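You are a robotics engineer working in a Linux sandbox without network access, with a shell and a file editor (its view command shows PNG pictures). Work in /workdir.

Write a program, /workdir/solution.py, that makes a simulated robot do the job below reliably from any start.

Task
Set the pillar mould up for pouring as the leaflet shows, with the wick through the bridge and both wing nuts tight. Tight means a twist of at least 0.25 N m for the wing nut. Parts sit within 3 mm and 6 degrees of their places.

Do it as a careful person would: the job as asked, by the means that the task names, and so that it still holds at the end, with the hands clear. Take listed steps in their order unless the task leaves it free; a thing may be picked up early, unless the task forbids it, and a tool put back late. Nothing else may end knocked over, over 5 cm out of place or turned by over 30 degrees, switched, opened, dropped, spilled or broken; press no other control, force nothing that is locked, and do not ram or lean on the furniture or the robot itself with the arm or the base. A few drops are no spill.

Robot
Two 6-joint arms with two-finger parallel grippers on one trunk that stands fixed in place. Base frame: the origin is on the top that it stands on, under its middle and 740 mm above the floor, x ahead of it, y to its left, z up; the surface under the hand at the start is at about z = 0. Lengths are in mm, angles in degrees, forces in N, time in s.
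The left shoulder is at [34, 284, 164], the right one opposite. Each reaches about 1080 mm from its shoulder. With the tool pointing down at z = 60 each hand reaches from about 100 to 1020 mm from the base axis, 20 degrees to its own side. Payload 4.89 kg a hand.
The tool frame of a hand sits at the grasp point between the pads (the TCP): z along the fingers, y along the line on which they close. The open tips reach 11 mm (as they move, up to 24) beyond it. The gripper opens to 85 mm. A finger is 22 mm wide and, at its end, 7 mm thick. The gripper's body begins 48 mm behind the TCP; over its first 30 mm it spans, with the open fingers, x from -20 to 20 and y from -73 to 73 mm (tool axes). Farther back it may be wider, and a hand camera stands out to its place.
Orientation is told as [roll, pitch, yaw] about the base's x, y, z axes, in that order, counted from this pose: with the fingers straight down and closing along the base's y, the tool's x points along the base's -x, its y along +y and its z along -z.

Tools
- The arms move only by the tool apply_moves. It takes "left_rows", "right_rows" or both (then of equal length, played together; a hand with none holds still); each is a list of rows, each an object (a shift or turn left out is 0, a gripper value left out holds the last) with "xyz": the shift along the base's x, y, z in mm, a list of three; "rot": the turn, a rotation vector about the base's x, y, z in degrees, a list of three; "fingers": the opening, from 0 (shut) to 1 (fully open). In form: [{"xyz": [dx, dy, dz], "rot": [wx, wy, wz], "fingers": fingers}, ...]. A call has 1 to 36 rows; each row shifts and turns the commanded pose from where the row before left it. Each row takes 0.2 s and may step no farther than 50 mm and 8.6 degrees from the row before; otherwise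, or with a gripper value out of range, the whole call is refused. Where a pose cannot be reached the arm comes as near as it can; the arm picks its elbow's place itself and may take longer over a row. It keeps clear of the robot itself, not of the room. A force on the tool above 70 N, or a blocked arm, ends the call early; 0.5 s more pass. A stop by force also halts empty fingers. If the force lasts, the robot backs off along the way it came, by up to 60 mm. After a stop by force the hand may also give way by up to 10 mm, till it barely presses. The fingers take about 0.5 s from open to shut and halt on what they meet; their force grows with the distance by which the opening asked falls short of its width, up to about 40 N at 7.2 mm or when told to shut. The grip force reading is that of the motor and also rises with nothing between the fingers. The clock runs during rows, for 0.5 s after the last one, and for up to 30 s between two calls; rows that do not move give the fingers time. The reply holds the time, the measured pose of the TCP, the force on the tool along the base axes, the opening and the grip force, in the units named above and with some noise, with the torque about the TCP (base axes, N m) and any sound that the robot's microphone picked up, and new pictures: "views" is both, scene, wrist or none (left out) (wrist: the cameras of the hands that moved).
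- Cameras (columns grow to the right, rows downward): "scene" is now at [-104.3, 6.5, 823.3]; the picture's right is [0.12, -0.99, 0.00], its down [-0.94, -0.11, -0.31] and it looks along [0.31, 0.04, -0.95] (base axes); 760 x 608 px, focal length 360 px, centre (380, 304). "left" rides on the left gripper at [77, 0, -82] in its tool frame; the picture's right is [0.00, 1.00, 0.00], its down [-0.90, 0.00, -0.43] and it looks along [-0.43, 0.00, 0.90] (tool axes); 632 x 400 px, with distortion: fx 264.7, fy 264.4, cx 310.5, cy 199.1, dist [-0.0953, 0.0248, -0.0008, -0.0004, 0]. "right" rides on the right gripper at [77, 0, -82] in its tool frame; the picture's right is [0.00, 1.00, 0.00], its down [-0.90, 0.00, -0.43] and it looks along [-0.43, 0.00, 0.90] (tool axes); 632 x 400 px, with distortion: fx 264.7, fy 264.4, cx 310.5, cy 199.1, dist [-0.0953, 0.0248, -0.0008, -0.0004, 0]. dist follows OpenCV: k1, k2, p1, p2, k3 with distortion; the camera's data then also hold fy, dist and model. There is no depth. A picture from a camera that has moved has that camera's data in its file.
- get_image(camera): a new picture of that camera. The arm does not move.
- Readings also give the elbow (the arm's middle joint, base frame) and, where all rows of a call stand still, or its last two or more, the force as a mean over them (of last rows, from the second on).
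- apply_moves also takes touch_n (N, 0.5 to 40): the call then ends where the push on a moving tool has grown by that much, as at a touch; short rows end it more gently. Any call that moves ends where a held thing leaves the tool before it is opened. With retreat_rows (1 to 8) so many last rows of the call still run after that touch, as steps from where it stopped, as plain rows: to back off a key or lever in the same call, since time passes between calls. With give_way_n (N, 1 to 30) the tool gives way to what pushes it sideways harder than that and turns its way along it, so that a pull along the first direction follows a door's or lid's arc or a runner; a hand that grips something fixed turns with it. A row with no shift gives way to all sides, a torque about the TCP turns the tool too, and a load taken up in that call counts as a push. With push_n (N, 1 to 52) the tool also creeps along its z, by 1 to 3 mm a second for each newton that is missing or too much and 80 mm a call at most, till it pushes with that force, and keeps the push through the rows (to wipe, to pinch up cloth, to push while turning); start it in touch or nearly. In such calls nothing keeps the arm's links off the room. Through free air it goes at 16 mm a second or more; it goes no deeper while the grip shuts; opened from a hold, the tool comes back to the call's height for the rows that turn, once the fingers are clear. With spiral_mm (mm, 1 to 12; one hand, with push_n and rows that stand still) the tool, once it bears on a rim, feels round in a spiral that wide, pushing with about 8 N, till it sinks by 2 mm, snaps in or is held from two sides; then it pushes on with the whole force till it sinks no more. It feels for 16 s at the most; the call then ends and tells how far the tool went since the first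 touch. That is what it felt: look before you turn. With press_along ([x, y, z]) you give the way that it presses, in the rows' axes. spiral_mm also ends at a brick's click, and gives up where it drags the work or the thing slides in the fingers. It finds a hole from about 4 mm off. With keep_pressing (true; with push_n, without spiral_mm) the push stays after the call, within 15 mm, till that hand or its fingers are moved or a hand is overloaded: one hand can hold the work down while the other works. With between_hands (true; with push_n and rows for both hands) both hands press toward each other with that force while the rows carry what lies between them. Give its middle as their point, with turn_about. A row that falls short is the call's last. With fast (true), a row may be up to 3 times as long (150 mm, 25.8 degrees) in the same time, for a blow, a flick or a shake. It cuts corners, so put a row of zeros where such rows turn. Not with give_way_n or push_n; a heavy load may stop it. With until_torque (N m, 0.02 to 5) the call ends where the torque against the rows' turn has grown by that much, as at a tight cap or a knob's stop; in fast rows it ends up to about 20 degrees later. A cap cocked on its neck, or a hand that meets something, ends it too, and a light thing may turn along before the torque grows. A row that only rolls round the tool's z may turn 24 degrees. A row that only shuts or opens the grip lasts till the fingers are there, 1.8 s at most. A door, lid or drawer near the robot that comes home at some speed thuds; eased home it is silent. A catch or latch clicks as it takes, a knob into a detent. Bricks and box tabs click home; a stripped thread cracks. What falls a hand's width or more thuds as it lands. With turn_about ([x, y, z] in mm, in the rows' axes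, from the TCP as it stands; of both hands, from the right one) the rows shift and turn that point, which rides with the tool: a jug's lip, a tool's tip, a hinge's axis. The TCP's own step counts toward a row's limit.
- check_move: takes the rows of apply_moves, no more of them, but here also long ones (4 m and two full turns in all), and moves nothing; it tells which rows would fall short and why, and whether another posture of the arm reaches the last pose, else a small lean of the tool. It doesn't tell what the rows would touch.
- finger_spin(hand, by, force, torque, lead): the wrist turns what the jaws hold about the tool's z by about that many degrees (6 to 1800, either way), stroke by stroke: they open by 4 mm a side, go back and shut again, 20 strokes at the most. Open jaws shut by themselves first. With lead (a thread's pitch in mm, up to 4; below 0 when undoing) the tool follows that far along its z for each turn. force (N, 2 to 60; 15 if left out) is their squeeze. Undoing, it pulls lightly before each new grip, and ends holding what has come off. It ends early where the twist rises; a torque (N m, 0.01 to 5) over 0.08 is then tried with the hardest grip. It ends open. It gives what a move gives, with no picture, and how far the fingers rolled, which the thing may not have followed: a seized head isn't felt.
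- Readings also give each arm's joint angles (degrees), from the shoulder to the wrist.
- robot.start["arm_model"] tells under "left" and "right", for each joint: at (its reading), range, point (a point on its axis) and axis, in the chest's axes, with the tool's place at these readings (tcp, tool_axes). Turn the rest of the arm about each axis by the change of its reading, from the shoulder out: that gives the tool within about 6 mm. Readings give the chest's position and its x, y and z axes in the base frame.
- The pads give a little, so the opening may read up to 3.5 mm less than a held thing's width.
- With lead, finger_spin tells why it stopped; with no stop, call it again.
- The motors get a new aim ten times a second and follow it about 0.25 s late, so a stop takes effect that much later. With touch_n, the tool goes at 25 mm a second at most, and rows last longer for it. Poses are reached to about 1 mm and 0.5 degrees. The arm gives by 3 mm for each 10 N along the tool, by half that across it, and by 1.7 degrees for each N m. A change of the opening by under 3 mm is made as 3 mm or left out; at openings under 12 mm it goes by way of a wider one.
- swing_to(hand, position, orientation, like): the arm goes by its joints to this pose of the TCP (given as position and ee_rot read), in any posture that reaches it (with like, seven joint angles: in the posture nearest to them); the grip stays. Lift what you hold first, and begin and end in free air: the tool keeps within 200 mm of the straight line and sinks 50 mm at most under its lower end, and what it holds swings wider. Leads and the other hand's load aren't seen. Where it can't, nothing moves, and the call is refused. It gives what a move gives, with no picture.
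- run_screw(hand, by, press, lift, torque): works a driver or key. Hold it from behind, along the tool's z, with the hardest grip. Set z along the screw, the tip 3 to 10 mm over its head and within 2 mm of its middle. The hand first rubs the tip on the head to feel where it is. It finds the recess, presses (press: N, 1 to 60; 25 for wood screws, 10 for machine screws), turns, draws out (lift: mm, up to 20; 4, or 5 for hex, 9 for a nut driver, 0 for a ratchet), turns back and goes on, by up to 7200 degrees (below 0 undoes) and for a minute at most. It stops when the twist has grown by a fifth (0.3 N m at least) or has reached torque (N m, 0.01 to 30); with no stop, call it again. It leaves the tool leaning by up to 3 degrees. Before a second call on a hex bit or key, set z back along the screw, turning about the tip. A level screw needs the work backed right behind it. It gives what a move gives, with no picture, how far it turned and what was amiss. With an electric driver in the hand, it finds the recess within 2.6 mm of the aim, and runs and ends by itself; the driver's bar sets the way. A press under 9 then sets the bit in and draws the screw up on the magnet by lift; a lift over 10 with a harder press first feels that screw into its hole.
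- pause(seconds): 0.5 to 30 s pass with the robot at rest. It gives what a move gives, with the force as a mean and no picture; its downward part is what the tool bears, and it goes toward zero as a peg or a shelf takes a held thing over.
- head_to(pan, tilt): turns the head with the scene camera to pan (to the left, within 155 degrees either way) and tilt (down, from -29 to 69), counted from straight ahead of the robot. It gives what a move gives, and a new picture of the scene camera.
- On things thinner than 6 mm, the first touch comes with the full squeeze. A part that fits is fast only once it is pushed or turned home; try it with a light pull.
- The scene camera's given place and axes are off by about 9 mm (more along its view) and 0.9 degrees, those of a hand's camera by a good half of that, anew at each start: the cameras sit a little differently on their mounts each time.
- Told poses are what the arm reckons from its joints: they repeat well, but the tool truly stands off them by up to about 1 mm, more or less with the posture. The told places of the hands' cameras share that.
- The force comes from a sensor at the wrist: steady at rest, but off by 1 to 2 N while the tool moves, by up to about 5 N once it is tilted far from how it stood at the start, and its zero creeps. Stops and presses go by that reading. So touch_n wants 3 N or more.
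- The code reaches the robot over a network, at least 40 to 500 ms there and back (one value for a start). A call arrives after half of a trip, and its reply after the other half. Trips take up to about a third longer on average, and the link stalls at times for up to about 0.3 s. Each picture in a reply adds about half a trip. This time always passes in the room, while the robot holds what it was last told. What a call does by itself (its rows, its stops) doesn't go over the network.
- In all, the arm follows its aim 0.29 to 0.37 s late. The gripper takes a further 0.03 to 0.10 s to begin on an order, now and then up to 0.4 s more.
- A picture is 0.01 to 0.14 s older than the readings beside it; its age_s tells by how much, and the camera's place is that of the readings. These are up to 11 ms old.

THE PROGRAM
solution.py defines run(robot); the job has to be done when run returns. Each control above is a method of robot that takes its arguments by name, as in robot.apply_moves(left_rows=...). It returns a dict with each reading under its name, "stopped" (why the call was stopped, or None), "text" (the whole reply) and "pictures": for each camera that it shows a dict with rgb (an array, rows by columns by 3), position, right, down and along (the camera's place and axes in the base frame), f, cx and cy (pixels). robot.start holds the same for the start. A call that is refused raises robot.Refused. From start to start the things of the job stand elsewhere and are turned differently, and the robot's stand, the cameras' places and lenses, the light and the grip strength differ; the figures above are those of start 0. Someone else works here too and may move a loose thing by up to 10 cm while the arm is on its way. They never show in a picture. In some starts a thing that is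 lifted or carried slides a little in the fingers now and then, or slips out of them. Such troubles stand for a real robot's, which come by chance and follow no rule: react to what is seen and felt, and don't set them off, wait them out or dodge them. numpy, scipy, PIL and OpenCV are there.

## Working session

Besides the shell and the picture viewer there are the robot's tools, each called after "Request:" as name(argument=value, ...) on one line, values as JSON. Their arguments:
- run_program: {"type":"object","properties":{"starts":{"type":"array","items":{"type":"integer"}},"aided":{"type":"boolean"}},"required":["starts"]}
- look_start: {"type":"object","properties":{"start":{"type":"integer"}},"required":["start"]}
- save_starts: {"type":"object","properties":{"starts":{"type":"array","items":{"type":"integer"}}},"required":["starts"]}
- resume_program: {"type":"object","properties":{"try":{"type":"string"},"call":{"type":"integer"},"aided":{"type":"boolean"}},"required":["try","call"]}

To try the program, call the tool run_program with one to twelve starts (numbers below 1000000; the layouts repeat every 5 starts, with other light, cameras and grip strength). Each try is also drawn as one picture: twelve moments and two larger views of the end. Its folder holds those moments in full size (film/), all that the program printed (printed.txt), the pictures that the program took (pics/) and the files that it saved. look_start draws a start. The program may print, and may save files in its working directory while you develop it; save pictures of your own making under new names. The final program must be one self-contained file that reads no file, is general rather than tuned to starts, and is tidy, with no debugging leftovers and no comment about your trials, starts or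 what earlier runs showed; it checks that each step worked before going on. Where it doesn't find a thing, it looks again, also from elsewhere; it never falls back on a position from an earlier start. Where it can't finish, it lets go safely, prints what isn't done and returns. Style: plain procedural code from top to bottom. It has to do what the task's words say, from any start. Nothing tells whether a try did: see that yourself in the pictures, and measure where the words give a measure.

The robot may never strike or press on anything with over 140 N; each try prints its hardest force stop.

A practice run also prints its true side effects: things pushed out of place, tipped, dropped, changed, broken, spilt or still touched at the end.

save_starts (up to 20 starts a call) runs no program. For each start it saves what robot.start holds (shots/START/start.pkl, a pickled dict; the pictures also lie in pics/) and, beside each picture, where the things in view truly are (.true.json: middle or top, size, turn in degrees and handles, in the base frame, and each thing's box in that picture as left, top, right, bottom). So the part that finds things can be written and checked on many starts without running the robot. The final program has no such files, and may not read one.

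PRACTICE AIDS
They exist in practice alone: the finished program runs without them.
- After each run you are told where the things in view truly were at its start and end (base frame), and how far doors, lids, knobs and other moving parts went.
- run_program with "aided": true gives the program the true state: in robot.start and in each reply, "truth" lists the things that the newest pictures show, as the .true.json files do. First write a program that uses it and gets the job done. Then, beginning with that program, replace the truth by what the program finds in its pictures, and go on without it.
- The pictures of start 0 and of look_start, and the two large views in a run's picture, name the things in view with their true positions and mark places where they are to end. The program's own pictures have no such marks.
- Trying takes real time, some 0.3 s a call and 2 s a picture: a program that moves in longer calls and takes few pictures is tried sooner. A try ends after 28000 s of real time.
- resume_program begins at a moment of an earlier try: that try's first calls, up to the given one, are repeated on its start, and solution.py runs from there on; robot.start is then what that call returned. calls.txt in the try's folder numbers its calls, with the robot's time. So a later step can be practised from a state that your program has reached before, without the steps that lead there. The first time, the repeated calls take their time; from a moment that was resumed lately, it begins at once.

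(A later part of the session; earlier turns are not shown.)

```bash
cd /workdir; sed -n 130,200p runs/021_start10/log.txt | grep -v "fit find" | cut -c1-200 | head -40; echo; echo "#### 9"; grep -v "fit find" runs/021_start9/log.txt | sed -n '/===== shell/,$p' | cut -c1-200 | head -90
```

```text
LOOK 029_seal_calibrate t 209.8 [191.5 -43.6 200. ] yaw -0 w 85.2
LOOK 030_seal_calibrate t 212.3 [210.7 -23.6 239.8] yaw -45 w 85.2
LOOK 031_seal_calibrate t 214.9 [181.3  16.4 190.5] yaw -90 w 85.2
   fit calibrate stand q 0.89 [178.4  34.8   0. ] moved [-8.2 -2.9  0. ] [0.  0.  0.4] err [-1.6 -0.2  0. ] yaw 0 tilt 0
   fit calibrate stand q 0.81 [178.4  34.8   0. ] moved [-0. -0.  0.] [ 0.   0.  -0.1] err [-1.6 -0.2  0. ] yaw 0 tilt 0
LOOK 032_seal_survey t 218.6 [ 149.8 -229.9  290.2] yaw -90 w 85.2
LOOK 033_seal_survey t 227.3 [ 240.3 -270.2  289.7] yaw -70 w 85.2
LOOK 034_seal_survey t 236.7 [  90.2 -200.3  300.3] yaw -110 w 85.2
LOOK 035_seal_survey t 246.7 [230.3 -39.4 300. ] yaw -15 w 85.2
   PLAN seal yaw -135 lean [ 0.  5. -0.] gap 1
LOOK 036_seal_pick t 258.4 [182.6  -3.6 173.6] yaw -135 w 58.4

#### 9
===== shell
LOOK 020_shell_survey t 142.5 [149.9 230.3 290.5] yaw 90 w 84.8
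   PLAN shell yaw 89 lean [0. 0. 0.] gap 41
LOOK 021_shell_pick t 151.0 [205.7 219.4 208.2] yaw 89 w 24.0
LOOK 022_shell_pick t 154.0 [234.  189.5 152.9] yaw 78 w 24.0
   fit pick shell q 0.94 [212.6 194.   12. ] moved [-0.1 -0.1  0. ] [ 0.   0.  -0.1] err [-0.1 -0.1  0. ] yaw 0 tilt 0
   fit pick shell q 0.34 [214.1 195.    0. ] moved [1.1 1.2 0. ] [ 0.   0.  -2.8] err [  1.4   0.9 -12. ] yaw -2 tilt 0
   fit refit shell q 0.98 [212.5 193.9  12. ] moved [-0.1 -0.1  0. ] [0.  0.  0.1] err [-0.2 -0.2  0. ] yaw 1 tilt 0
LOOK 023_shell_pick t 158.5 [233.7 188.5 118.3] yaw 78 w 24.0
   fit refit shell q 0.90 [212.7 193.9  12. ] moved [0.2 0.  0. ] [ 0.   0.  -0.1] err [-0.  -0.2  0. ] yaw 0 tilt 0
   grip 3 ok [233.8 188.7 118.2] yaw 78 F [-0.2 -0.7 -0.1] Tz 0.02 w 6.0 
LOOK 024_shell_put t 171.1 [168.2  18.4 261.1] yaw 90 w 6.0
   fit follow_held shell q 0.73 [146.2  18.2 155. ] moved [ 0.2 -0.6  0. ] [-0.  0.  1.] err [-0.2 -0.8 -0. ] yaw 1 tilt 0
   fit follow_held shell q 0.71 [146.2  18.2 154.8] moved [ 0.2 -0.6 -0.2] [-0.1  0.   0.9] err [-0.2 -0.8 -0.2] yaw 1 tilt 0
   HELD shell [   0.2   21.8 -106.2] [  0.2   0.  -89.3] true [   0.9   21.7 -106.1] yaw -90 tilt 0
   fit follow_stand stand q 0.90 [143.2  18.5   0. ] moved [0.3 0.1 0. ] [0. 0. 0.] err [ 0.2 -0.5  0. ] yaw -0 tilt 0
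LOOK 025_shell_put t 173.7 [167.4  17.8 147.1] yaw 89 w 6.0
   fit follow_held shell q 0.71 [146.   18.2  40.8] moved [-0.1 -0.1  0. ] [ 0. -0. -0.] err [-0.3  0.2 -0.2] yaw 0 tilt 0
   fit follow_held shell q 0.68 [146.   17.8  42.3] moved [-0.1 -0.5  1.4] [ 0.2 -0.   0.5] err [-0.3 -0.2  1.3] yaw 1 tilt 0
   HELD shell [   0.    21.9 -106.2] [  0.2   0.  -89.4] true [  -0.2   21.6 -106. ] yaw -89 tilt 0
   fit follow_stand stand q 0.83 [143.   18.6   0. ] moved [-0.1 -0.2  0. ] [ 0.   0.  -0.1] err [ 0.  -0.4  0. ] yaw -0 tilt 0
   sink 11 ok [168.3  18.4 135.7] yaw 89 F [ 0.  -1.2 -1.2] Tz 0.01 w 6.0 
   sink 17 stopped in row 13 (right hand): the force on the tool changed by as mu [164.6  17.8 125.5] yaw 89 F [-0.2 -0.8 -0.1] Tz 0.01 w 6.0 
   grip 3 ok [164.6  17.8 125.5] yaw 89 F [-0.1 -1.   0. ] Tz 0.01 w 10.0 
LOOK 026_shell_seated t 193.1 [164.6  17.7 200.4] yaw 89 w 10.0
   fit follow_stand stand q 0.87 [143.2  18.5   0. ] moved [0.1 0.2 0. ] [0.  0.  0.1] err [ 0.2 -0.5  0. ] yaw -0 tilt 0
   fit seated shell q 0.91 [142.6  18.4  17.3] moved [-0.6 -0.1  0.3] [ 0.   0.  -0.3] err [ 0.3 -0.9  0.3] yaw 0 tilt 0
===== shell
LOOK 027_shell_survey t 196.7 [149.5 230.9 289.6] yaw 90 w 85.2
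   PLAN shell yaw 76 lean [0. 0. 0.] gap 111
LOOK 028_shell_pick t 205.8 [230.4 305.6 208.2] yaw 76 w 23.5
LOOK 029_shell_pick t 208.8 [254.1 275.4 153.2] yaw 77 w 23.5
   fit pick shell q 0.83 [232.1 279.7  12. ] moved [ 0.  -0.1  0. ] [0.  0.  0.1] err [-0.6 -0.4  0. ] yaw 0 tilt 0
   fit pick shell q 0.35 [235.1 281.9   0. ] moved [2.5 2.7 0. ] [ 0.   0.  -2.7] err [  2.4   1.8 -12. ] yaw -3 tilt 0
   fit refit shell q 0.85 [232.1 279.5  12. ] moved [-0.  -0.2  0. ] [0.  0.  0.4] err [-0.6 -0.6  0. ] yaw 1 tilt 0
LOOK 030_shell_pick t 213.4 [253.  274.4 117.3] yaw 78 w 23.5
   fit refit shell q 0.90 [232.2 279.6  12. ] moved [0.1 0.2 0. ] [0. 0. 0.] err [-0.5 -0.5  0. ] yaw 1 tilt 0
   grip 3 ok [254. 274. 118.] yaw 77 F [-0.1 -0.8 -0.3] Tz 0.01 w 6.0 
   go 29 stopped in row 5 (right hand): the held thing left the tool; the comma [250.8 267.8 280. ] yaw 73 F [-0.1 -0.5 -0.8] Tz -0.01 w 0.0 
TROUBLE shell RuntimeError('the arm was stopped on its way: stopped in row 5 (right hand): the held thing left the tool; the commanded pose is now the measured one')
===== shell
LOOK 031_shell_survey t 228.9 [150.1 230.1 289.4] yaw 90 w 85.2
   PLAN shell yaw 75 lean [0. 0. 0.] gap 111
LOOK 032_shell_pick t 237.3 [231.7 305.3 208.2] yaw 75 w 24.5
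LOOK 033_shell_pick t 240.4 [253.3 273.5 153.2] yaw 75 w 24.5
   fit pick shell q 0.86 [232.5 278.9  12. ] moved [0.1 0.1 0. ] [0. 0. 1.] err [-0.2 -0.4  0. ] yaw 0 tilt 0
   fit pick shell q 0.36 [235.  280.3   0. ] moved [2.1 2.  0. ] [ 0.   0.  -3.1] err [  2.2   1.  -12. ] yaw -4 tilt 0
   fit refit shell q 0.89 [232.5 278.9  12. ] moved [ 0. -0.  0.] [0.  0.  0.6] err [-0.2 -0.4  0. ] yaw 1 tilt 0
LOOK 034_shell_pick t 245.1 [253.9 274.1 118.2] yaw 77 w 24.5
   fit refit shell q 0.85 [232.3 278.9  12. ] moved [-0.2 -0.1  0. ] [ 0.   0.  -0.1] err [-0.5 -0.4  0. ] yaw 1 tilt 0
   grip 3 ok [253.7 274.  118. ] yaw 77 F [ 0.4 -1.2 -0.9] Tz -0.01 w 6.0 
LOOK 035_shell_put t 258.0 [119.5  19.9 261.5] yaw -90 w 6.0
   fit follow_held shell q 0.46 [142.6  21.3 155.7] moved [-0.5 -1.2 -0. ] [-0.  -0.   2.7] err [  0.2   2.1 138.7] yaw 4 tilt 0
   fit follow_held shell q 0.41 [142.4  18.8 160.4] moved [-0.4  1.3  4.7] [ 1.6 -0.   1.2] err [  0.   -0.4 143.4] yaw 2 tilt 0
   HELD shell [  -0.2   22.  -105.9] [  0.1   0.2 -90. ] true [   0.6   21.6 -244.6] yaw 89 tilt 0
   fit follow_stand stand q 0.88 [142.9  18.8   0. ] moved [-0.3 -0.3  0. ] [ 0.  0. -0.] err [-0.1 -0.2  0. ] yaw -0 tilt 0
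LOOK 036_shell_put t 260.7 [117.7  18.6 146.5] yaw -90 w 6.0
   fit follow_held shell q 0.50 [138.4  19.3  40.4] moved [ 0.4 -0.9 -0. ] [ 0.  0. -1.] err [-0.3  1.3  3.4] yaw -1 tilt 2
   fit follow_held shell q 0.29 [138.5  22.4  45. ] moved [ 0.3 -3.9  4.6] [-1.4 -0.   0.2] err [-0.1  4.4  8. ] yaw 0 tilt 2
   HELD shell [  -1.1   21.6 -105.9] [  0.1   0.2 -91. ] true [   0.2   21.9 -109.3] yaw -90 tilt 2
   fit follow_stand stand q 0.85 [143.   18.6   0. ] moved [0.2 0.1 0. ] [0. 0. 0.] err [-0.  -0.4  0. ] yaw -0 tilt 0
   sink 11 ok [118.8  18.  136. ] yaw -89 F [ 0.3 -0.8 -0.6] Tz 0.01 w 6.0 
   sink 16 stopped in row 13 (right hand): the force on the tool changed by as mu [122.   17.8 126.2] yaw -90 F [ 0.  -0.7 -0.1] Tz 0.01 w 6.0 
   sink 7 stopped in row 4 (right hand): the force on the tool changed by as muc [122.4  17.6 126.3] yaw -90 F [-0.5 -0.4 -0.4] Tz 0.00 w 6.0 
LOOK 037_shell_put t 280.3 [118.8  17.2 261.4] yaw -89 w 6.0
   fit follow_held shell q 0.50 [141.   18.9 155.4] moved [-0.8 -0.6 -0. ] [-0.  -0.   1.7] err [0.4 0.6 3.4] yaw 1 tilt 0
   fit follow_held shell q 0.38 [140.5  15.8 158. ] moved [-0.4  2.5  2.6] [ 1.3  0.  -0.5] err [-0.1 -2.4  6. ] yaw -2 tilt 0
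   HELD shell [  -1.1   21.6 -105.9] [  0.1   0.2 -91. ] true [  -1.1   22.1 -109.4] yaw -90 tilt 0
   fit follow_stand stand q 0.90 [143.   19.1   0. ] moved [-0.5  0.   0. ] [0.  0.  0.1] err [0.  0.1 0. ] yaw -0 tilt 0
LOOK 038_shell_put t 282.9 [118.9  17.8 146.7] yaw -89 w 6.0
   fit follow_held shell q 0.42 [140.1  18.5  40.7] moved [0.1 0.4 0. ] [ 0.   0.  -1.2] err [-1.5  0.2  2.7] yaw -2 tilt 0
   fit follow_held shell q 0.31 [140.5  21.6  45.9] moved [-0.3 -2.7  5.2] [-1.3 -0.   1.1] err [-1.1  3.3  7.9] yaw -0 tilt 0
   HELD shell [  -1.1   21.6 -105.9] [  0.1   0.2 -91. ] true [  -0.5   22.9 -108.7] yaw -90 tilt 0
   fit follow_stand stand q 0.85 [142.9  18.3   0. ] moved [ 0.8 -0.2  0. ] [ 0.  0. -0.] err [-0.1 -0.7  0. ] yaw -0 tilt 0
   sink 12 ok [119.7  16.6 135.8] yaw -89 F [-0.6 -0.9 -0.1] Tz 0.02 w 6.0 
   sink 16 stopped in row 13 (right hand): the force on the tool changed by as mu [121.4  18.  126. ] yaw -89 F [-0.8 -0.8 -0.4] Tz 0.00 w 6.0 
   sink 7 stopped in row 4 (right hand): the force on the tool changed by as muc [121.2  18.1 125.9] yaw -89 F [-0.4 -0.8  0. ] Tz -0.01 w 6.0 
LOOK 039_shell_put t 302.3 [118.7  17.6 261.2] yaw -90 w 6.0
   fit follow_held shell q 0.63 [140.9  19.2 155.2] moved [-0.9 -0.5 -0. ] [-0.  -0.   2.2] err [0.3 1.2 3.2] yaw 2 tilt 0
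   fit follow_held shell q 0.43 [140.3  16.2 159.2] moved [-0.2  2.5  4. ] [ 1.6  0.  -0.1] err [-0.4 -1.8  7.2] yaw -1 tilt 0
   HELD shell [  -1.6   22.4 -105.9] [  0.1   0.2 -88.8] true [  -0.4   22.1 -109.2] yaw -90 tilt 0
   fit follow_stand stand q 0.89 [142.9  19.1   0. ] moved [-0.8  0.   0. ] [0. 0. 0.] err [-0.1  0.1  0. ] yaw -0 tilt 0
LOOK 040_shell_put t 305.0 [117.6  17.3 147.7] yaw -91 w 6.0
   fit follow_held shell q 0.50 [139.8  18.8  41.7] moved [-0.1 -0.1 -0. ] [-0.  -0.   0.1] err [0.1 1.1 2.7] yaw 1 tilt 1
   fit follow_held shell q 0.29 [139.9  21.8  46.1] moved [-0.2 -3.1  4.4] [-1.5  0.   1.1] err [0.2 4.  7.1] yaw 2 tilt 1
   HELD shell [  -1.6   22.4 -105.9] [  0.1   0.2 -88.8] true [  -0.6   22.4 -108.6] yaw -90 tilt 1
   fit follow_stand stand q 0.85 [142.7  18.6   0. ] moved [ 0.5 -0.1  0. ] [ 0.  0. -0.] err [-0.3 -0.4  0. ] yaw -0 tilt 0
   sink 12 ok [117.9  17.4 135.2] yaw -91 F [-0.3 -0.7 -0.2] Tz 0.02 w 6.0 
   sink 16 stopped in row 11 (right hand): the force on the tool changed by as mu [121.1  18.3 126.2] yaw -92 F [-0.7 -1.2  0.7] Tz 0.02 w 6.0 
   sink 7 stopped in row 4 (right hand): the force on the tool changed by as muc [120.9  18.5 126.1] yaw -92 F [-0.8 -1.2  0.6] Tz 0.03 w 6.0 
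```

View /workdir/runs/021_start9/film.png

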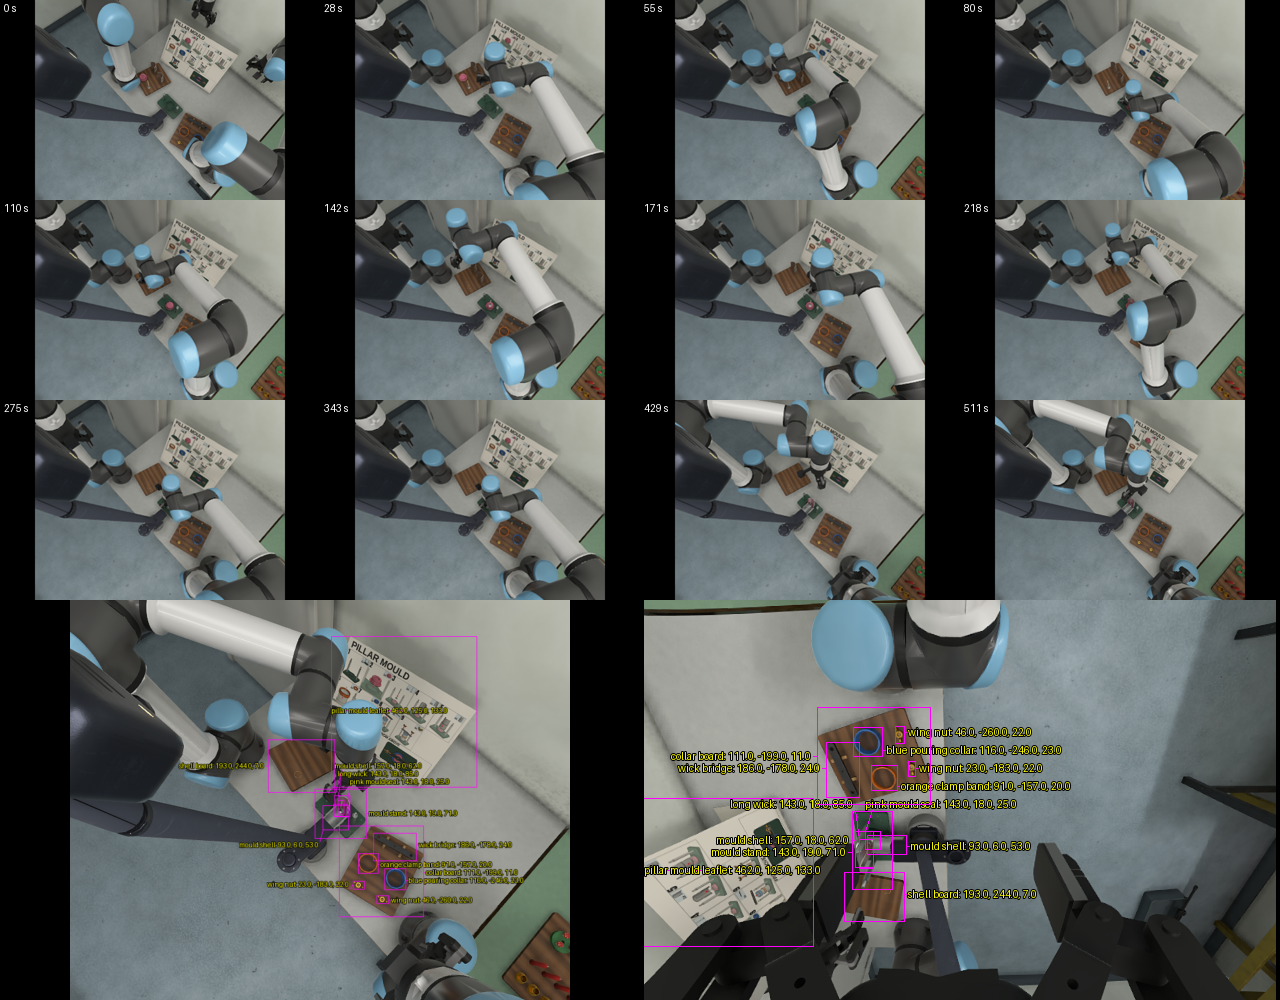

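```bash
cd /workdir; cat > dev/held.py <<'E'
import sys,re,glob
for f in sorted(sum([glob.glob(a+'/log.txt') for a in sys.argv[1:]],[]),key=lambda s:int(re.findall(r'start(\d+)',s)[0])):
    print('##',f); line=''
    for l in open(f):
        if l.startswith('====='):
            if line: print(line)
            line='%-7s'%l.split()[1]
        m=re.match(r'\s+HELD \w+ \[(.*?)\] \[(.*?)\] true \[(.*?)\] yaw (\S+) tilt (\S+)',l)
        if m:
            a=list(map(float,m[1].split())); t=list(map(float,m[3].split()))
            line+=' | x%.1f/%.1f z%.1f/%.1f t%s'%(a[0],t[0],a[2],t[2],m[5])+(' y%s'%m[4] if 'nut' in line[:7] else '')
        if 'TROUBLE' in l: line+=' !! '+l.split('(',1)[1][:70].strip()
        m=re.match(r'\s+sink \d+ .*?\[(.*?)\]',l)
        if m: line+=' s%.1f'%float(m[1].split()[2])
    print(line)
E
python dev/held.py runs/021_start* | cut -c1-260
```

```text
## runs/021_start6/log.txt
seal    | x0.5/0.1 z-35.6/-36.1 t0 | x0.3/0.7 z-35.6/-36.2 t0 s49.3
wick    | x-0.2/0.2 z-117.7/-117.8 t0 | x-0.3/-0.3 z-117.7/-117.3 t0 s148.5
shell   | x-0.1/0.0 z-105.1/-105.3 t0 | x-0.5/1.0 z-105.1/-105.7 t1 s134.3 s122.1
shell   | x-0.1/0.1 z-106.0/-106.1 t0 | x-0.1/0.1 z-106.0/-106.3 t1 s135.1 s122.9
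band    | x-0.1/-0.2 z-27.9/-27.5 t0 | x-0.3/-1.1 z-27.9/-27.5 t0 s92.0
collar  | x1.0/1.0 z-28.2/-28.7 t1 | x1.1/1.1 z-28.2/-28.3 t0 s126.7
bridge  | x-0.4/-0.7 z-25.1/-24.4 t0 | x-0.6/-0.8 z-25.1/-25.3 t0 s146.0
nut     | x0.5/1.2 z-26.8/-26.6 t1 y0 | x0.3/0.9 z-26.8/-26.2 t1 y-0 s163.1
nut     | x-2.5/-1.2 z-26.0/-26.1 t0 y0 | x-2.0/-1.5 z-26.0/-26.1 t1 y-0 s162.5
## runs/021_start7/log.txt
seal    !! 'the arm fell short')
seal    !! 'the arm fell short')
seal    | x0.3/-0.7 z-37.0/-36.9 t0 | x0.1/0.1 z-37.0/-37.1 t0 s51.2
wick    | x-0.6/-1.5 z-116.5/-116.8 t0 | x-0.7/-1.6 z-116.5/-115.9 t0 s147.2
shell   | x0.1/-0.1 z-106.3/-106.1 t1 | x0.1/-0.8 z-106.3/-106.4 t1 s135.8 s123.2
shell   | x-0.4/0.7 z-106.2/-106.9 t0 | x-0.2/0.4 z-106.2/-106.7 t0 s136.5 s122.8
band    | x-0.5/-0.5 z-28.7/-28.7 t0 | x-0.4/-0.9 z-28.7/-28.4 t0 s93.2
collar  | x0.7/0.9 z-26.6/-27.1 t0 | x0.8/1.2 z-26.6/-26.8 t0 s125.8
bridge  | x-0.7/-1.0 z-25.1/-25.1 t0 | x-0.3/-0.9 z-25.1/-24.9 t0 s146.3
nut     | x2.8/3.0 z-26.7/-26.5 t0 y-0 | x2.3/3.1 z-26.7/-26.6 t0 y-1 s163.2
nut     | x-0.2/0.9 z-26.4/-26.9 t1 y-0 | x-0.4/0.7 z-26.4/-26.1 t0 y0 s163.0
## runs/021_start8/log.txt
seal    | x-1.9/0.3 z-34.5/-36.0 t0 | x-1.9/-0.9 z-34.5/-37.0 t2 s56.0 s56.0 | x0.4/-0.1 z-34.9/-40.7 t9 | x0.6/1.8 z-34.9/-36.0 t1 s49.6
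wick    | x0.7/0.5 z-117.0/-116.8 t0 | x0.9/0.2 z-117.0/-117.1 t0 s147.7
shell   | x-0.3/0.3 z-105.9/-106.2 t0 | x-0.2/0.6 z-105.9/-105.9 t0 s136.3 s122.8
shell   | x0.4/-0.7 z-106.7/-106.6 t1 | x0.2/-0.3 z-106.7/-106.8 t0 s136.8 s123.6
band    | x-0.5/0.2 z-28.1/-28.0 t0 | x-0.4/0.6 z-28.1/-27.9 t0 s92.8
collar  | x0.8/1.2 z-26.2/-26.5 t0 | x0.7/1.4 z-26.2/-26.0 t0 s125.0
bridge  | x-0.9/-0.5 z-24.9/-25.0 t0 | x-0.9/-0.1 z-24.9/-25.2 t0 s145.9
nut     | x0.9/0.4 z-25.4/-25.3 t0 y-1 | x0.8/0.0 z-25.4/-25.7 t0 y-1 s161.9
nut     !! 'it is not where it was seen')
nut     | x0.1/0.0 z-26.0/-26.3 t0 y1 | x-0.3/-0.9 z-26.0/-26.5 t0 y1 s162.6
## runs/021_start9/log.txt
seal    | x0.7/1.6 z-36.2/-36.8 t0 | x0.7/0.8 z-36.2/-36.8 t0 s50.3
wick    | x-0.7/-0.4 z-116.6/-116.8 t0 | x-0.3/-1.1 z-116.6/-116.5 t1 s147.6
shell   | x0.2/0.9 z-106.2/-106.1 t0 | x0.0/-0.2 z-106.2/-106.0 t0 s135.7 s125.5
shell   !! 'the arm was stopped on its way: stopped in row 5 (right hand): the he
shell   | x-0.2/0.6 z-105.9/-244.6 t0 | x-1.1/0.2 z-105.9/-109.3 t2 s136.0 s126.2 s126.3 | x-1.1/-1.1 z-105.9/-109.4 t0 | x-1.1/-0.5 z-105.9/-108.7 t0 s135.8 s126.0 s125.9 | x-1.6/-0.4 z-105.9/-109.2 t0 | x-1.6/-0.6 z-105.9/-108.6 t1 s135.2 s126.2 s126.1 | x-1
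shell   !! 'the stand was not found')
shell   !! 'the stand was not found')
## runs/021_start10/log.txt
seal    | x-1.9/-0.4 z-35.2/-37.3 t0 | x-2.4/-0.4 z-35.2/-38.2 t2 s57.1 s56.0 | x1.1/0.4 z-35.3/-41.2 t10 | x0.8/2.5 z-35.3/-37.0 t2 s56.1 s54.5 | x3.7/3.3 z-34.3/-41.0 t11 | x3.6/4.1 z-34.3/-35.6 t1 s62.0 s62.7 | x3.4/5.2 z-34.3/-35.6 t0 | x3.7/4.0 z-34.3/-35
seal    | x-2.0/-0.6 z-37.8/-38.5 t0 !! 'the arm was stopped on its way: stopped in row 8 (right hand): the he
seal    | x1.0/3.5 z-34.0/-35.1 t0 | x1.3/3.0 z-34.0/-34.7 t1 s53.4 s52.1 | x2.6/3.8 z-34.0/-38.7 t6 | x2.5/3.6 z-34.0/-34.0 t1 s48.2
wick    | x0.1/0.5 z-116.5/-116.1 t0 | x0.2/0.7 z-116.5/-116.0 t0 s147.3
shell   | x-0.1/0.5 z-105.6/-105.5 t1 | x-0.3/-0.2 z-105.6/-105.2 t0 s136.3 s122.7
shell   | x0.4/0.7 z-105.8/-243.5 t0 | x0.5/-0.2 z-105.8/-106.0 t0 s136.1 s123.0
band    | x-0.1/0.6 z-28.2/-28.5 t0 | x-0.3/-0.0 z-28.2/-28.0 t0 s92.7
collar  | x-0.4/-0.0 z-30.3/-30.3 t0 | x0.1/0.5 z-30.3/-31.1 t1 s129.4
bridge  | x1.1/0.5 z-26.3/-25.8 t0 | x1.0/1.2 z-26.3/-26.0 t0 s147.1
nut     | x-0.6/-0.3 z-26.6/-26.7 t1 y-2 | x-0.5/-0.1 z-26.6/-26.4 t0 y-2 s163.0
nut     | x-0.0/0.5 z-26.7/-26.6 t0 y-0 | x-0.4/1.0 z-26.7/-26.4 t0 y-1 s163.2
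## runs/021_start11/log.txt
seal    | x-1.3/-1.8 z-36.9/-37.3 t0 | x-3.5/-2.0 z-35.0/-37.5 t0 s59.7 s57.9 | x-0.3/-2.5 z-36.0/-43.2 t10 | x-0.6/0.1 z-36.0/-38.3 t1 s50.7
wick    | x-0.8/-2.1 z-116.6/-116.4 t0 | x-0.5/-1.3 z-116.6/-116.4 t0 s147.1
shell   | x0.6/-1.2 z-105.9/-105.8 t0 | x0.7/0.0 z-105.9/-105.8 t1 s135.6 s122.3
shell   | x0.2/0.8 z-105.9/-106.4 t1 | x0.2/0.6 z-105.9/-105.4 t0 s135.6 s123.0
band    | x1.1/0.5 z-29.0/-28.8 t0 | x0.8/0.0 z-29.0/-29.0 t0 s92.2
collar  | x0.3/-0.1 z-26.3/-26.5 t0 | x0.0/-0.7 z-26.3/-26.3 t0 s125.0
bridge  | x0.5/0.2 z-25.6/-25.9 t0 | x1.0/0.0 z-25.6/-25.3 t0 s146.5
nut     | x1.1/2.2 z-27.0/-26.7 t0 y-2 | x0.9/2.1 z-27.0/-26.9 t0 y-1 s163.1
nut     | x-0.7/0.4 z-27.2/-27.1 t0 y-1 | x-0.7/0.5 z-27.2/-26.9 t0 y-1 s163.6
## runs/021_start12/log.txt
seal    !! 'the arm fell short')
seal    | x0.2/0.3 z-36.5/-36.7 t0 | x0.1/0.1 z-36.5/-37.1 t0 s50.5
wick    | x-0.7/-0.7 z-116.9/-116.8 t0 | x-0.4/-1.0 z-116.9/-116.5 t0 s147.9
shell   | x0.2/-0.3 z-106.4/-106.0 t1 | x0.1/0.5 z-106.4/-106.6 t1 s136.4 s122.9
shell   | x0.0/-0.5 z-106.0/-105.5 t0 | x-0.2/-0.2 z-106.0/-106.2 t0 s135.5 s122.5
band    | x0.2/1.0 z-27.8/-27.4 t0 | x-0.0/0.4 z-27.8/-27.6 t0 s92.5
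collar  !! 'it is not where it was seen')
collar  | x0.7/1.2 z-26.6/-26.2 t0 | x0.3/0.9 z-26.6/-26.8 t0 s125.6
bridge  | x0.6/1.0 z-26.1/-26.5 t0 | x0.6/1.3 z-26.1/-26.6 t1 s147.4
nut     | x3.1/2.6 z-26.5/-26.8 t1 y1 | x3.1/2.7 z-26.5/-26.1 t0 y1 s166.5 s163.2
nut     | x-0.2/-0.3 z-26.5/-26.8 t0 y-0 | x-0.2/-0.4 z-26.5/-26.4 t0 y0 s166.7 s163.3
## runs/021_start13/log.txt
seal    | x-0.1/0.1 z-36.2/-36.3 t0 | x-0.7/0.1 z-36.2/-36.0 t0 s50.3
wick    | x-1.1/-0.7 z-117.0/-116.8 t0 | x-0.7/-0.2 z-117.0/-116.9 t0 s148.1
shell   | x0.7/0.2 z-106.6/-106.8 t0 | x0.6/0.9 z-106.6/-107.0 t0 s136.5 s123.5
shell   | x-0.2/0.3 z-106.6/-106.5 t1 | x0.2/-0.2 z-106.6/-107.0 t1 s136.4 s123.3
band    | x0.0/0.2 z-27.4/-27.1 t0 | x-0.1/-0.5 z-27.4/-27.8 t1 s92.8
collar  | x0.3/0.4 z-26.3/-25.3 t1 | x0.3/0.4 z-26.3/-25.1 t0 s124.8
bridge  | x-0.4/-0.2 z-25.6/-25.0 t0 | x-0.3/-1.0 z-25.6/-25.6 t0 s148.2
nut     | x0.1/-0.5 z-26.9/-26.8 t0 y0 | x-0.1/-0.4 z-26.9/-26.2 t0 y1 s163.1
nut     | x-0.6/-1.0 z-27.2/-26.7 t0 y1 | x-0.4/-0.2 z-27.2/-27.2 t0 y2 s163.2
```

```bash
cd /workdir; grep -v "fit find" runs/021_start9/log.txt | sed -n '/LOOK 041/,$p' | cut -c1-200 | grep -v "fit follow" | head -40; echo "### 8"; grep -B8 -A8 TROUBLE runs/021_start8/log.txt | cut -c1-200; grep "fit find nut" runs/021_start8/log.txt | tail -8 | cut -c1-200
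```

```text
LOOK 041_shell_put t 324.4 [118.1  17.5 261.4] yaw -91 w 6.0
   HELD shell [  -1.4   22.5 -105.9] [  0.1   0.2 -88.1] true [  -1.3   21.5 -109.4] yaw -90 tilt 0
LOOK 042_shell_put t 327.0 [116.6  18.2 147.4] yaw -92 w 6.0
   HELD shell [  -1.7   22.7 -105.9] [  0.1   0.2 -88.7] true [  -0.8   22.4 -109.3] yaw -90 tilt 1
   sink 11 ok [116.8  18.  135.7] yaw -92 F [ 0.2 -1.  -1. ] Tz 0.03 w 6.0 
   sink 17 stopped in row 12 (right hand): the force on the tool changed by as mu [120.9  18.1 126. ] yaw -92 F [-0.3  0.   1. ] Tz 0.03 w 6.0 
   sink 7 stopped in row 4 (right hand): the force on the tool changed by as muc [121.1  17.9 126.1] yaw -92 F [-1.   0.   0.9] Tz 0.02 w 6.0 
   go 5 stopped in row 5 (right hand): the held thing left the tool; the comma [117.3  17.1 261.5] yaw -91 F [-0.2 -0.9 -0.9] Tz 0.01 w 0.0 
TROUBLE shell RuntimeError('the arm was stopped on its way: stopped in row 5 (right hand): the held thing left the tool; the commanded pose is now the measured one')
===== shell
LOOK 043_shell_survey t 355.3 [149.4 230.8 289.5] yaw 90 w 85.2
LOOK 044_shell_survey t 362.4 [240.1 270.3 290.7] yaw 70 w 85.2
LOOK 045_shell_calibrate t 385.8 [229.6   0.3 289.7] yaw 0 w 85.2
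LOOK 046_shell_calibrate t 388.8 [166.   19.1 200.1] yaw 0 w 85.2
LOOK 047_shell_calibrate t 392.0 [164.7  58.8 191.1] yaw 50 w 85.2
LOOK 048_shell_calibrate t 395.2 [155.4 -51.1 200.3] yaw 0 w 85.2
LOOK 049_shell_calibrate t 398.2 [174.5 -30.5 239.2] yaw -45 w 85.2
LOOK 050_shell_calibrate t 401.2 [144.9   8.7 189.9] yaw -90 w 85.2
   fit calibrate stand q 0.70 [143.6  20.5   0. ] moved [-1.5 -1.4  0. ] [0. 0. 2.] err [0.6 1.5 0. ] yaw -0 tilt 0
   fit calibrate stand q 0.61 [143.6  20.3   0. ] moved [ 0.2 -0.1  0. ] [ 0.   0.  -0.1] err [0.6 1.3 0. ] yaw -0 tilt 0
LOOK 051_shell_calibrate t 407.1 [250.6 -50.  330.5] yaw 20 w 85.2
LOOK 052_shell_calibrate t 410.5 [164.7  17.3 200.1] yaw -0 w 85.2
LOOK 053_shell_calibrate t 413.8 [164.9  57.5 190.5] yaw 50 w 85.2
LOOK 054_shell_calibrate t 417.0 [155.2 -52.1 200. ] yaw -0 w 85.2
LOOK 055_shell_calibrate t 420.0 [174.7 -32.2 240.2] yaw -45 w 85.2
LOOK 056_shell_calibrate t 423.0 [145.1   7.  190.3] yaw -90 w 85.2
   fit calibrate stand q 0.71 [143.6  20.5   0. ] moved [-2.9 -1.5  0. ] [0.  0.  1.8] err [0.6 1.5 0. ] yaw -0 tilt 0
   fit calibrate stand q 0.62 [143.6  20.3   0. ] moved [ 0.2 -0.   0. ] [0. 0. 0.] err [0.6 1.3 0. ] yaw -0 tilt 0
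LOOK 057_shell_calibrate t 427.9 [200.1  50.1 289.4] yaw -25 w 85.2
LOOK 058_shell_calibrate t 431.2 [164.   19.1 200.6] yaw -0 w 85.2
LOOK 059_shell_calibrate t 434.4 [163.2  59.1 190. ] yaw 50 w 85.2
LOOK 060_shell_calibrate t 437.7 [153.8 -50.7 199.5] yaw 0 w 85.2
LOOK 061_shell_calibrate t 440.7 [172.7 -31.5 240.7] yaw -45 w 85.2
LOOK 062_shell_calibrate t 443.7 [143.3  10.2 190. ] yaw -90 w 85.2
   fit calibrate stand q 0.70 [143.6  20.5   0. ] moved [-1.5  0.1  0. ] [0.  0.  2.1] err [0.6 1.5 0. ] yaw 0 tilt 0
   fit calibrate stand q 0.62 [143.5  20.3   0. ] moved [ 0.2 -0.1  0. ] [ 0.   0.  -0.3] err [0.5 1.3 0. ] yaw -0 tilt 0
TROUBLE shell RuntimeError('the stand was not found')
===== shell
LOOK 063_shell_calibrate t 450.7 [230.5   0.1 289.9] yaw -0 w 85.2
LOOK 064_shell_calibrate t 453.7 [164.7  19.1 199.5] yaw -0 w 85.2
### 8
   PLAN nut yaw -100 lean [0. 0. 0.] gap 67
LOOK 073_nut_pick t 587.0 [ 109.2 -241.4  174.8] yaw -100 w 36.4
   fit find nut q 0.54 [  83.4 -211.1   12. ] moved [ 0.2 -0.4  0. ] [0.  0.  0.2] err [-0.6  0.9  0. ] yaw 0 tilt 0
   fit find nut q 0.60 [  81.1 -213.9    0. ] moved [-0.1  0.2  0. ] [0.  0.  0.1] err [ -2.9  -1.9 -12. ] yaw 0 tilt 0
LOOK 074_nut_pick t 589.6 [  80.9 -213.6   62.1] yaw -100 w 36.4
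   fit pick nut q 0.19 [  82.2 -214.9   12. ] moved [0.8 1.3 0. ] [ 0.   0.  -0.1] err [-1.8 -2.9  0. ] yaw 0 tilt 0
   fit pick nut q 0.35 [  81.2 -214.     0. ] moved [0.1 0.1 0. ] [ 0.  0. -5.] err [ -2.8  -2.  -12. ] yaw -5 tilt 0
   fit refit nut q 0.18 [  80.7 -214.4    0. ] moved [ 0.5 -0.3  0. ] [ 0.  0. -4.] err [ -3.3  -2.4 -12. ] yaw -9 tilt 0
TROUBLE nut RuntimeError('it is not where it was seen')
===== nut
LOOK 075_nut_survey t 595.5 [ 150.1 -230.2  289.8] yaw -90 w 85.3
   fit find nut q 0.53 [  83.3 -211.1   12. ] moved [0.  0.3 0. ] [ 0.  0. -0.] err [-0.7  0.9  0. ] yaw -0 tilt 0
   fit find nut q 0.54 [  80.9 -213.3    0. ] moved [ 0.9 -0.4  0. ] [ 0.   0.  -0.1] err [ -3.1  -1.3 -12. ] yaw -0 tilt 0
   PLAN nut yaw -100 lean [0. 0. 0.] gap 69
LOOK 076_nut_pick t 599.9 [ 105.8 -243.3  174.6] yaw -100 w 36.4
   fit find nut q 0.52 [  83.3 -211.    12. ] moved [1.  0.6 0. ] [ 0.   0.  -0.3] err [-0.7  1.   0. ] yaw -0 tilt 0
   fit find nut q 0.59 [  81.1 -213.6    0. ] moved [ 0.8 -0.2  0. ] [0.  0.  0.2] err [ -2.9  -1.6 -12. ] yaw 0 tilt 0
   fit find nut q 0.54 [  83.3 -211.5   12. ] moved [0.4 0.4 0. ] [0.  0.  0.2] err [-0.7  0.5  0. ] yaw 0 tilt 0
   fit find nut q 0.53 [  80.9 -213.8    0. ] moved [ 1.4 -0.3  0. ] [ 0.  0. -0.] err [ -3.1  -1.8 -12. ] yaw -0 tilt 0
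   fit find nut q 0.54 [  83.4 -211.1   12. ] moved [ 0.2 -0.4  0. ] [0.  0.  0.2] err [-0.6  0.9  0. ] yaw 0 tilt 0
   fit find nut q 0.60 [  81.1 -213.9    0. ] moved [-0.1  0.2  0. ] [0.  0.  0.1] err [ -2.9  -1.9 -12. ] yaw 0 tilt 0
   fit find nut q 0.53 [  83.3 -211.1   12. ] moved [0.  0.3 0. ] [ 0.  0. -0.] err [-0.7  0.9  0. ] yaw -0 tilt 0
   fit find nut q 0.54 [  80.9 -213.3    0. ] moved [ 0.9 -0.4  0. ] [ 0.   0.  -0.1] err [ -3.1  -1.3 -12. ] yaw -0 tilt 0
   fit find nut q 0.52 [  83.3 -211.    12. ] moved [1.  0.6 0. ] [ 0.   0.  -0.3] err [-0.7  1.   0. ] yaw -0 tilt 0
   fit find nut q 0.59 [  81.1 -213.6    0. ] moved [ 0.8 -0.2  0. ] [0.  0.  0.2] err [ -2.9  -1.6 -12. ] yaw 0 tilt 0
```

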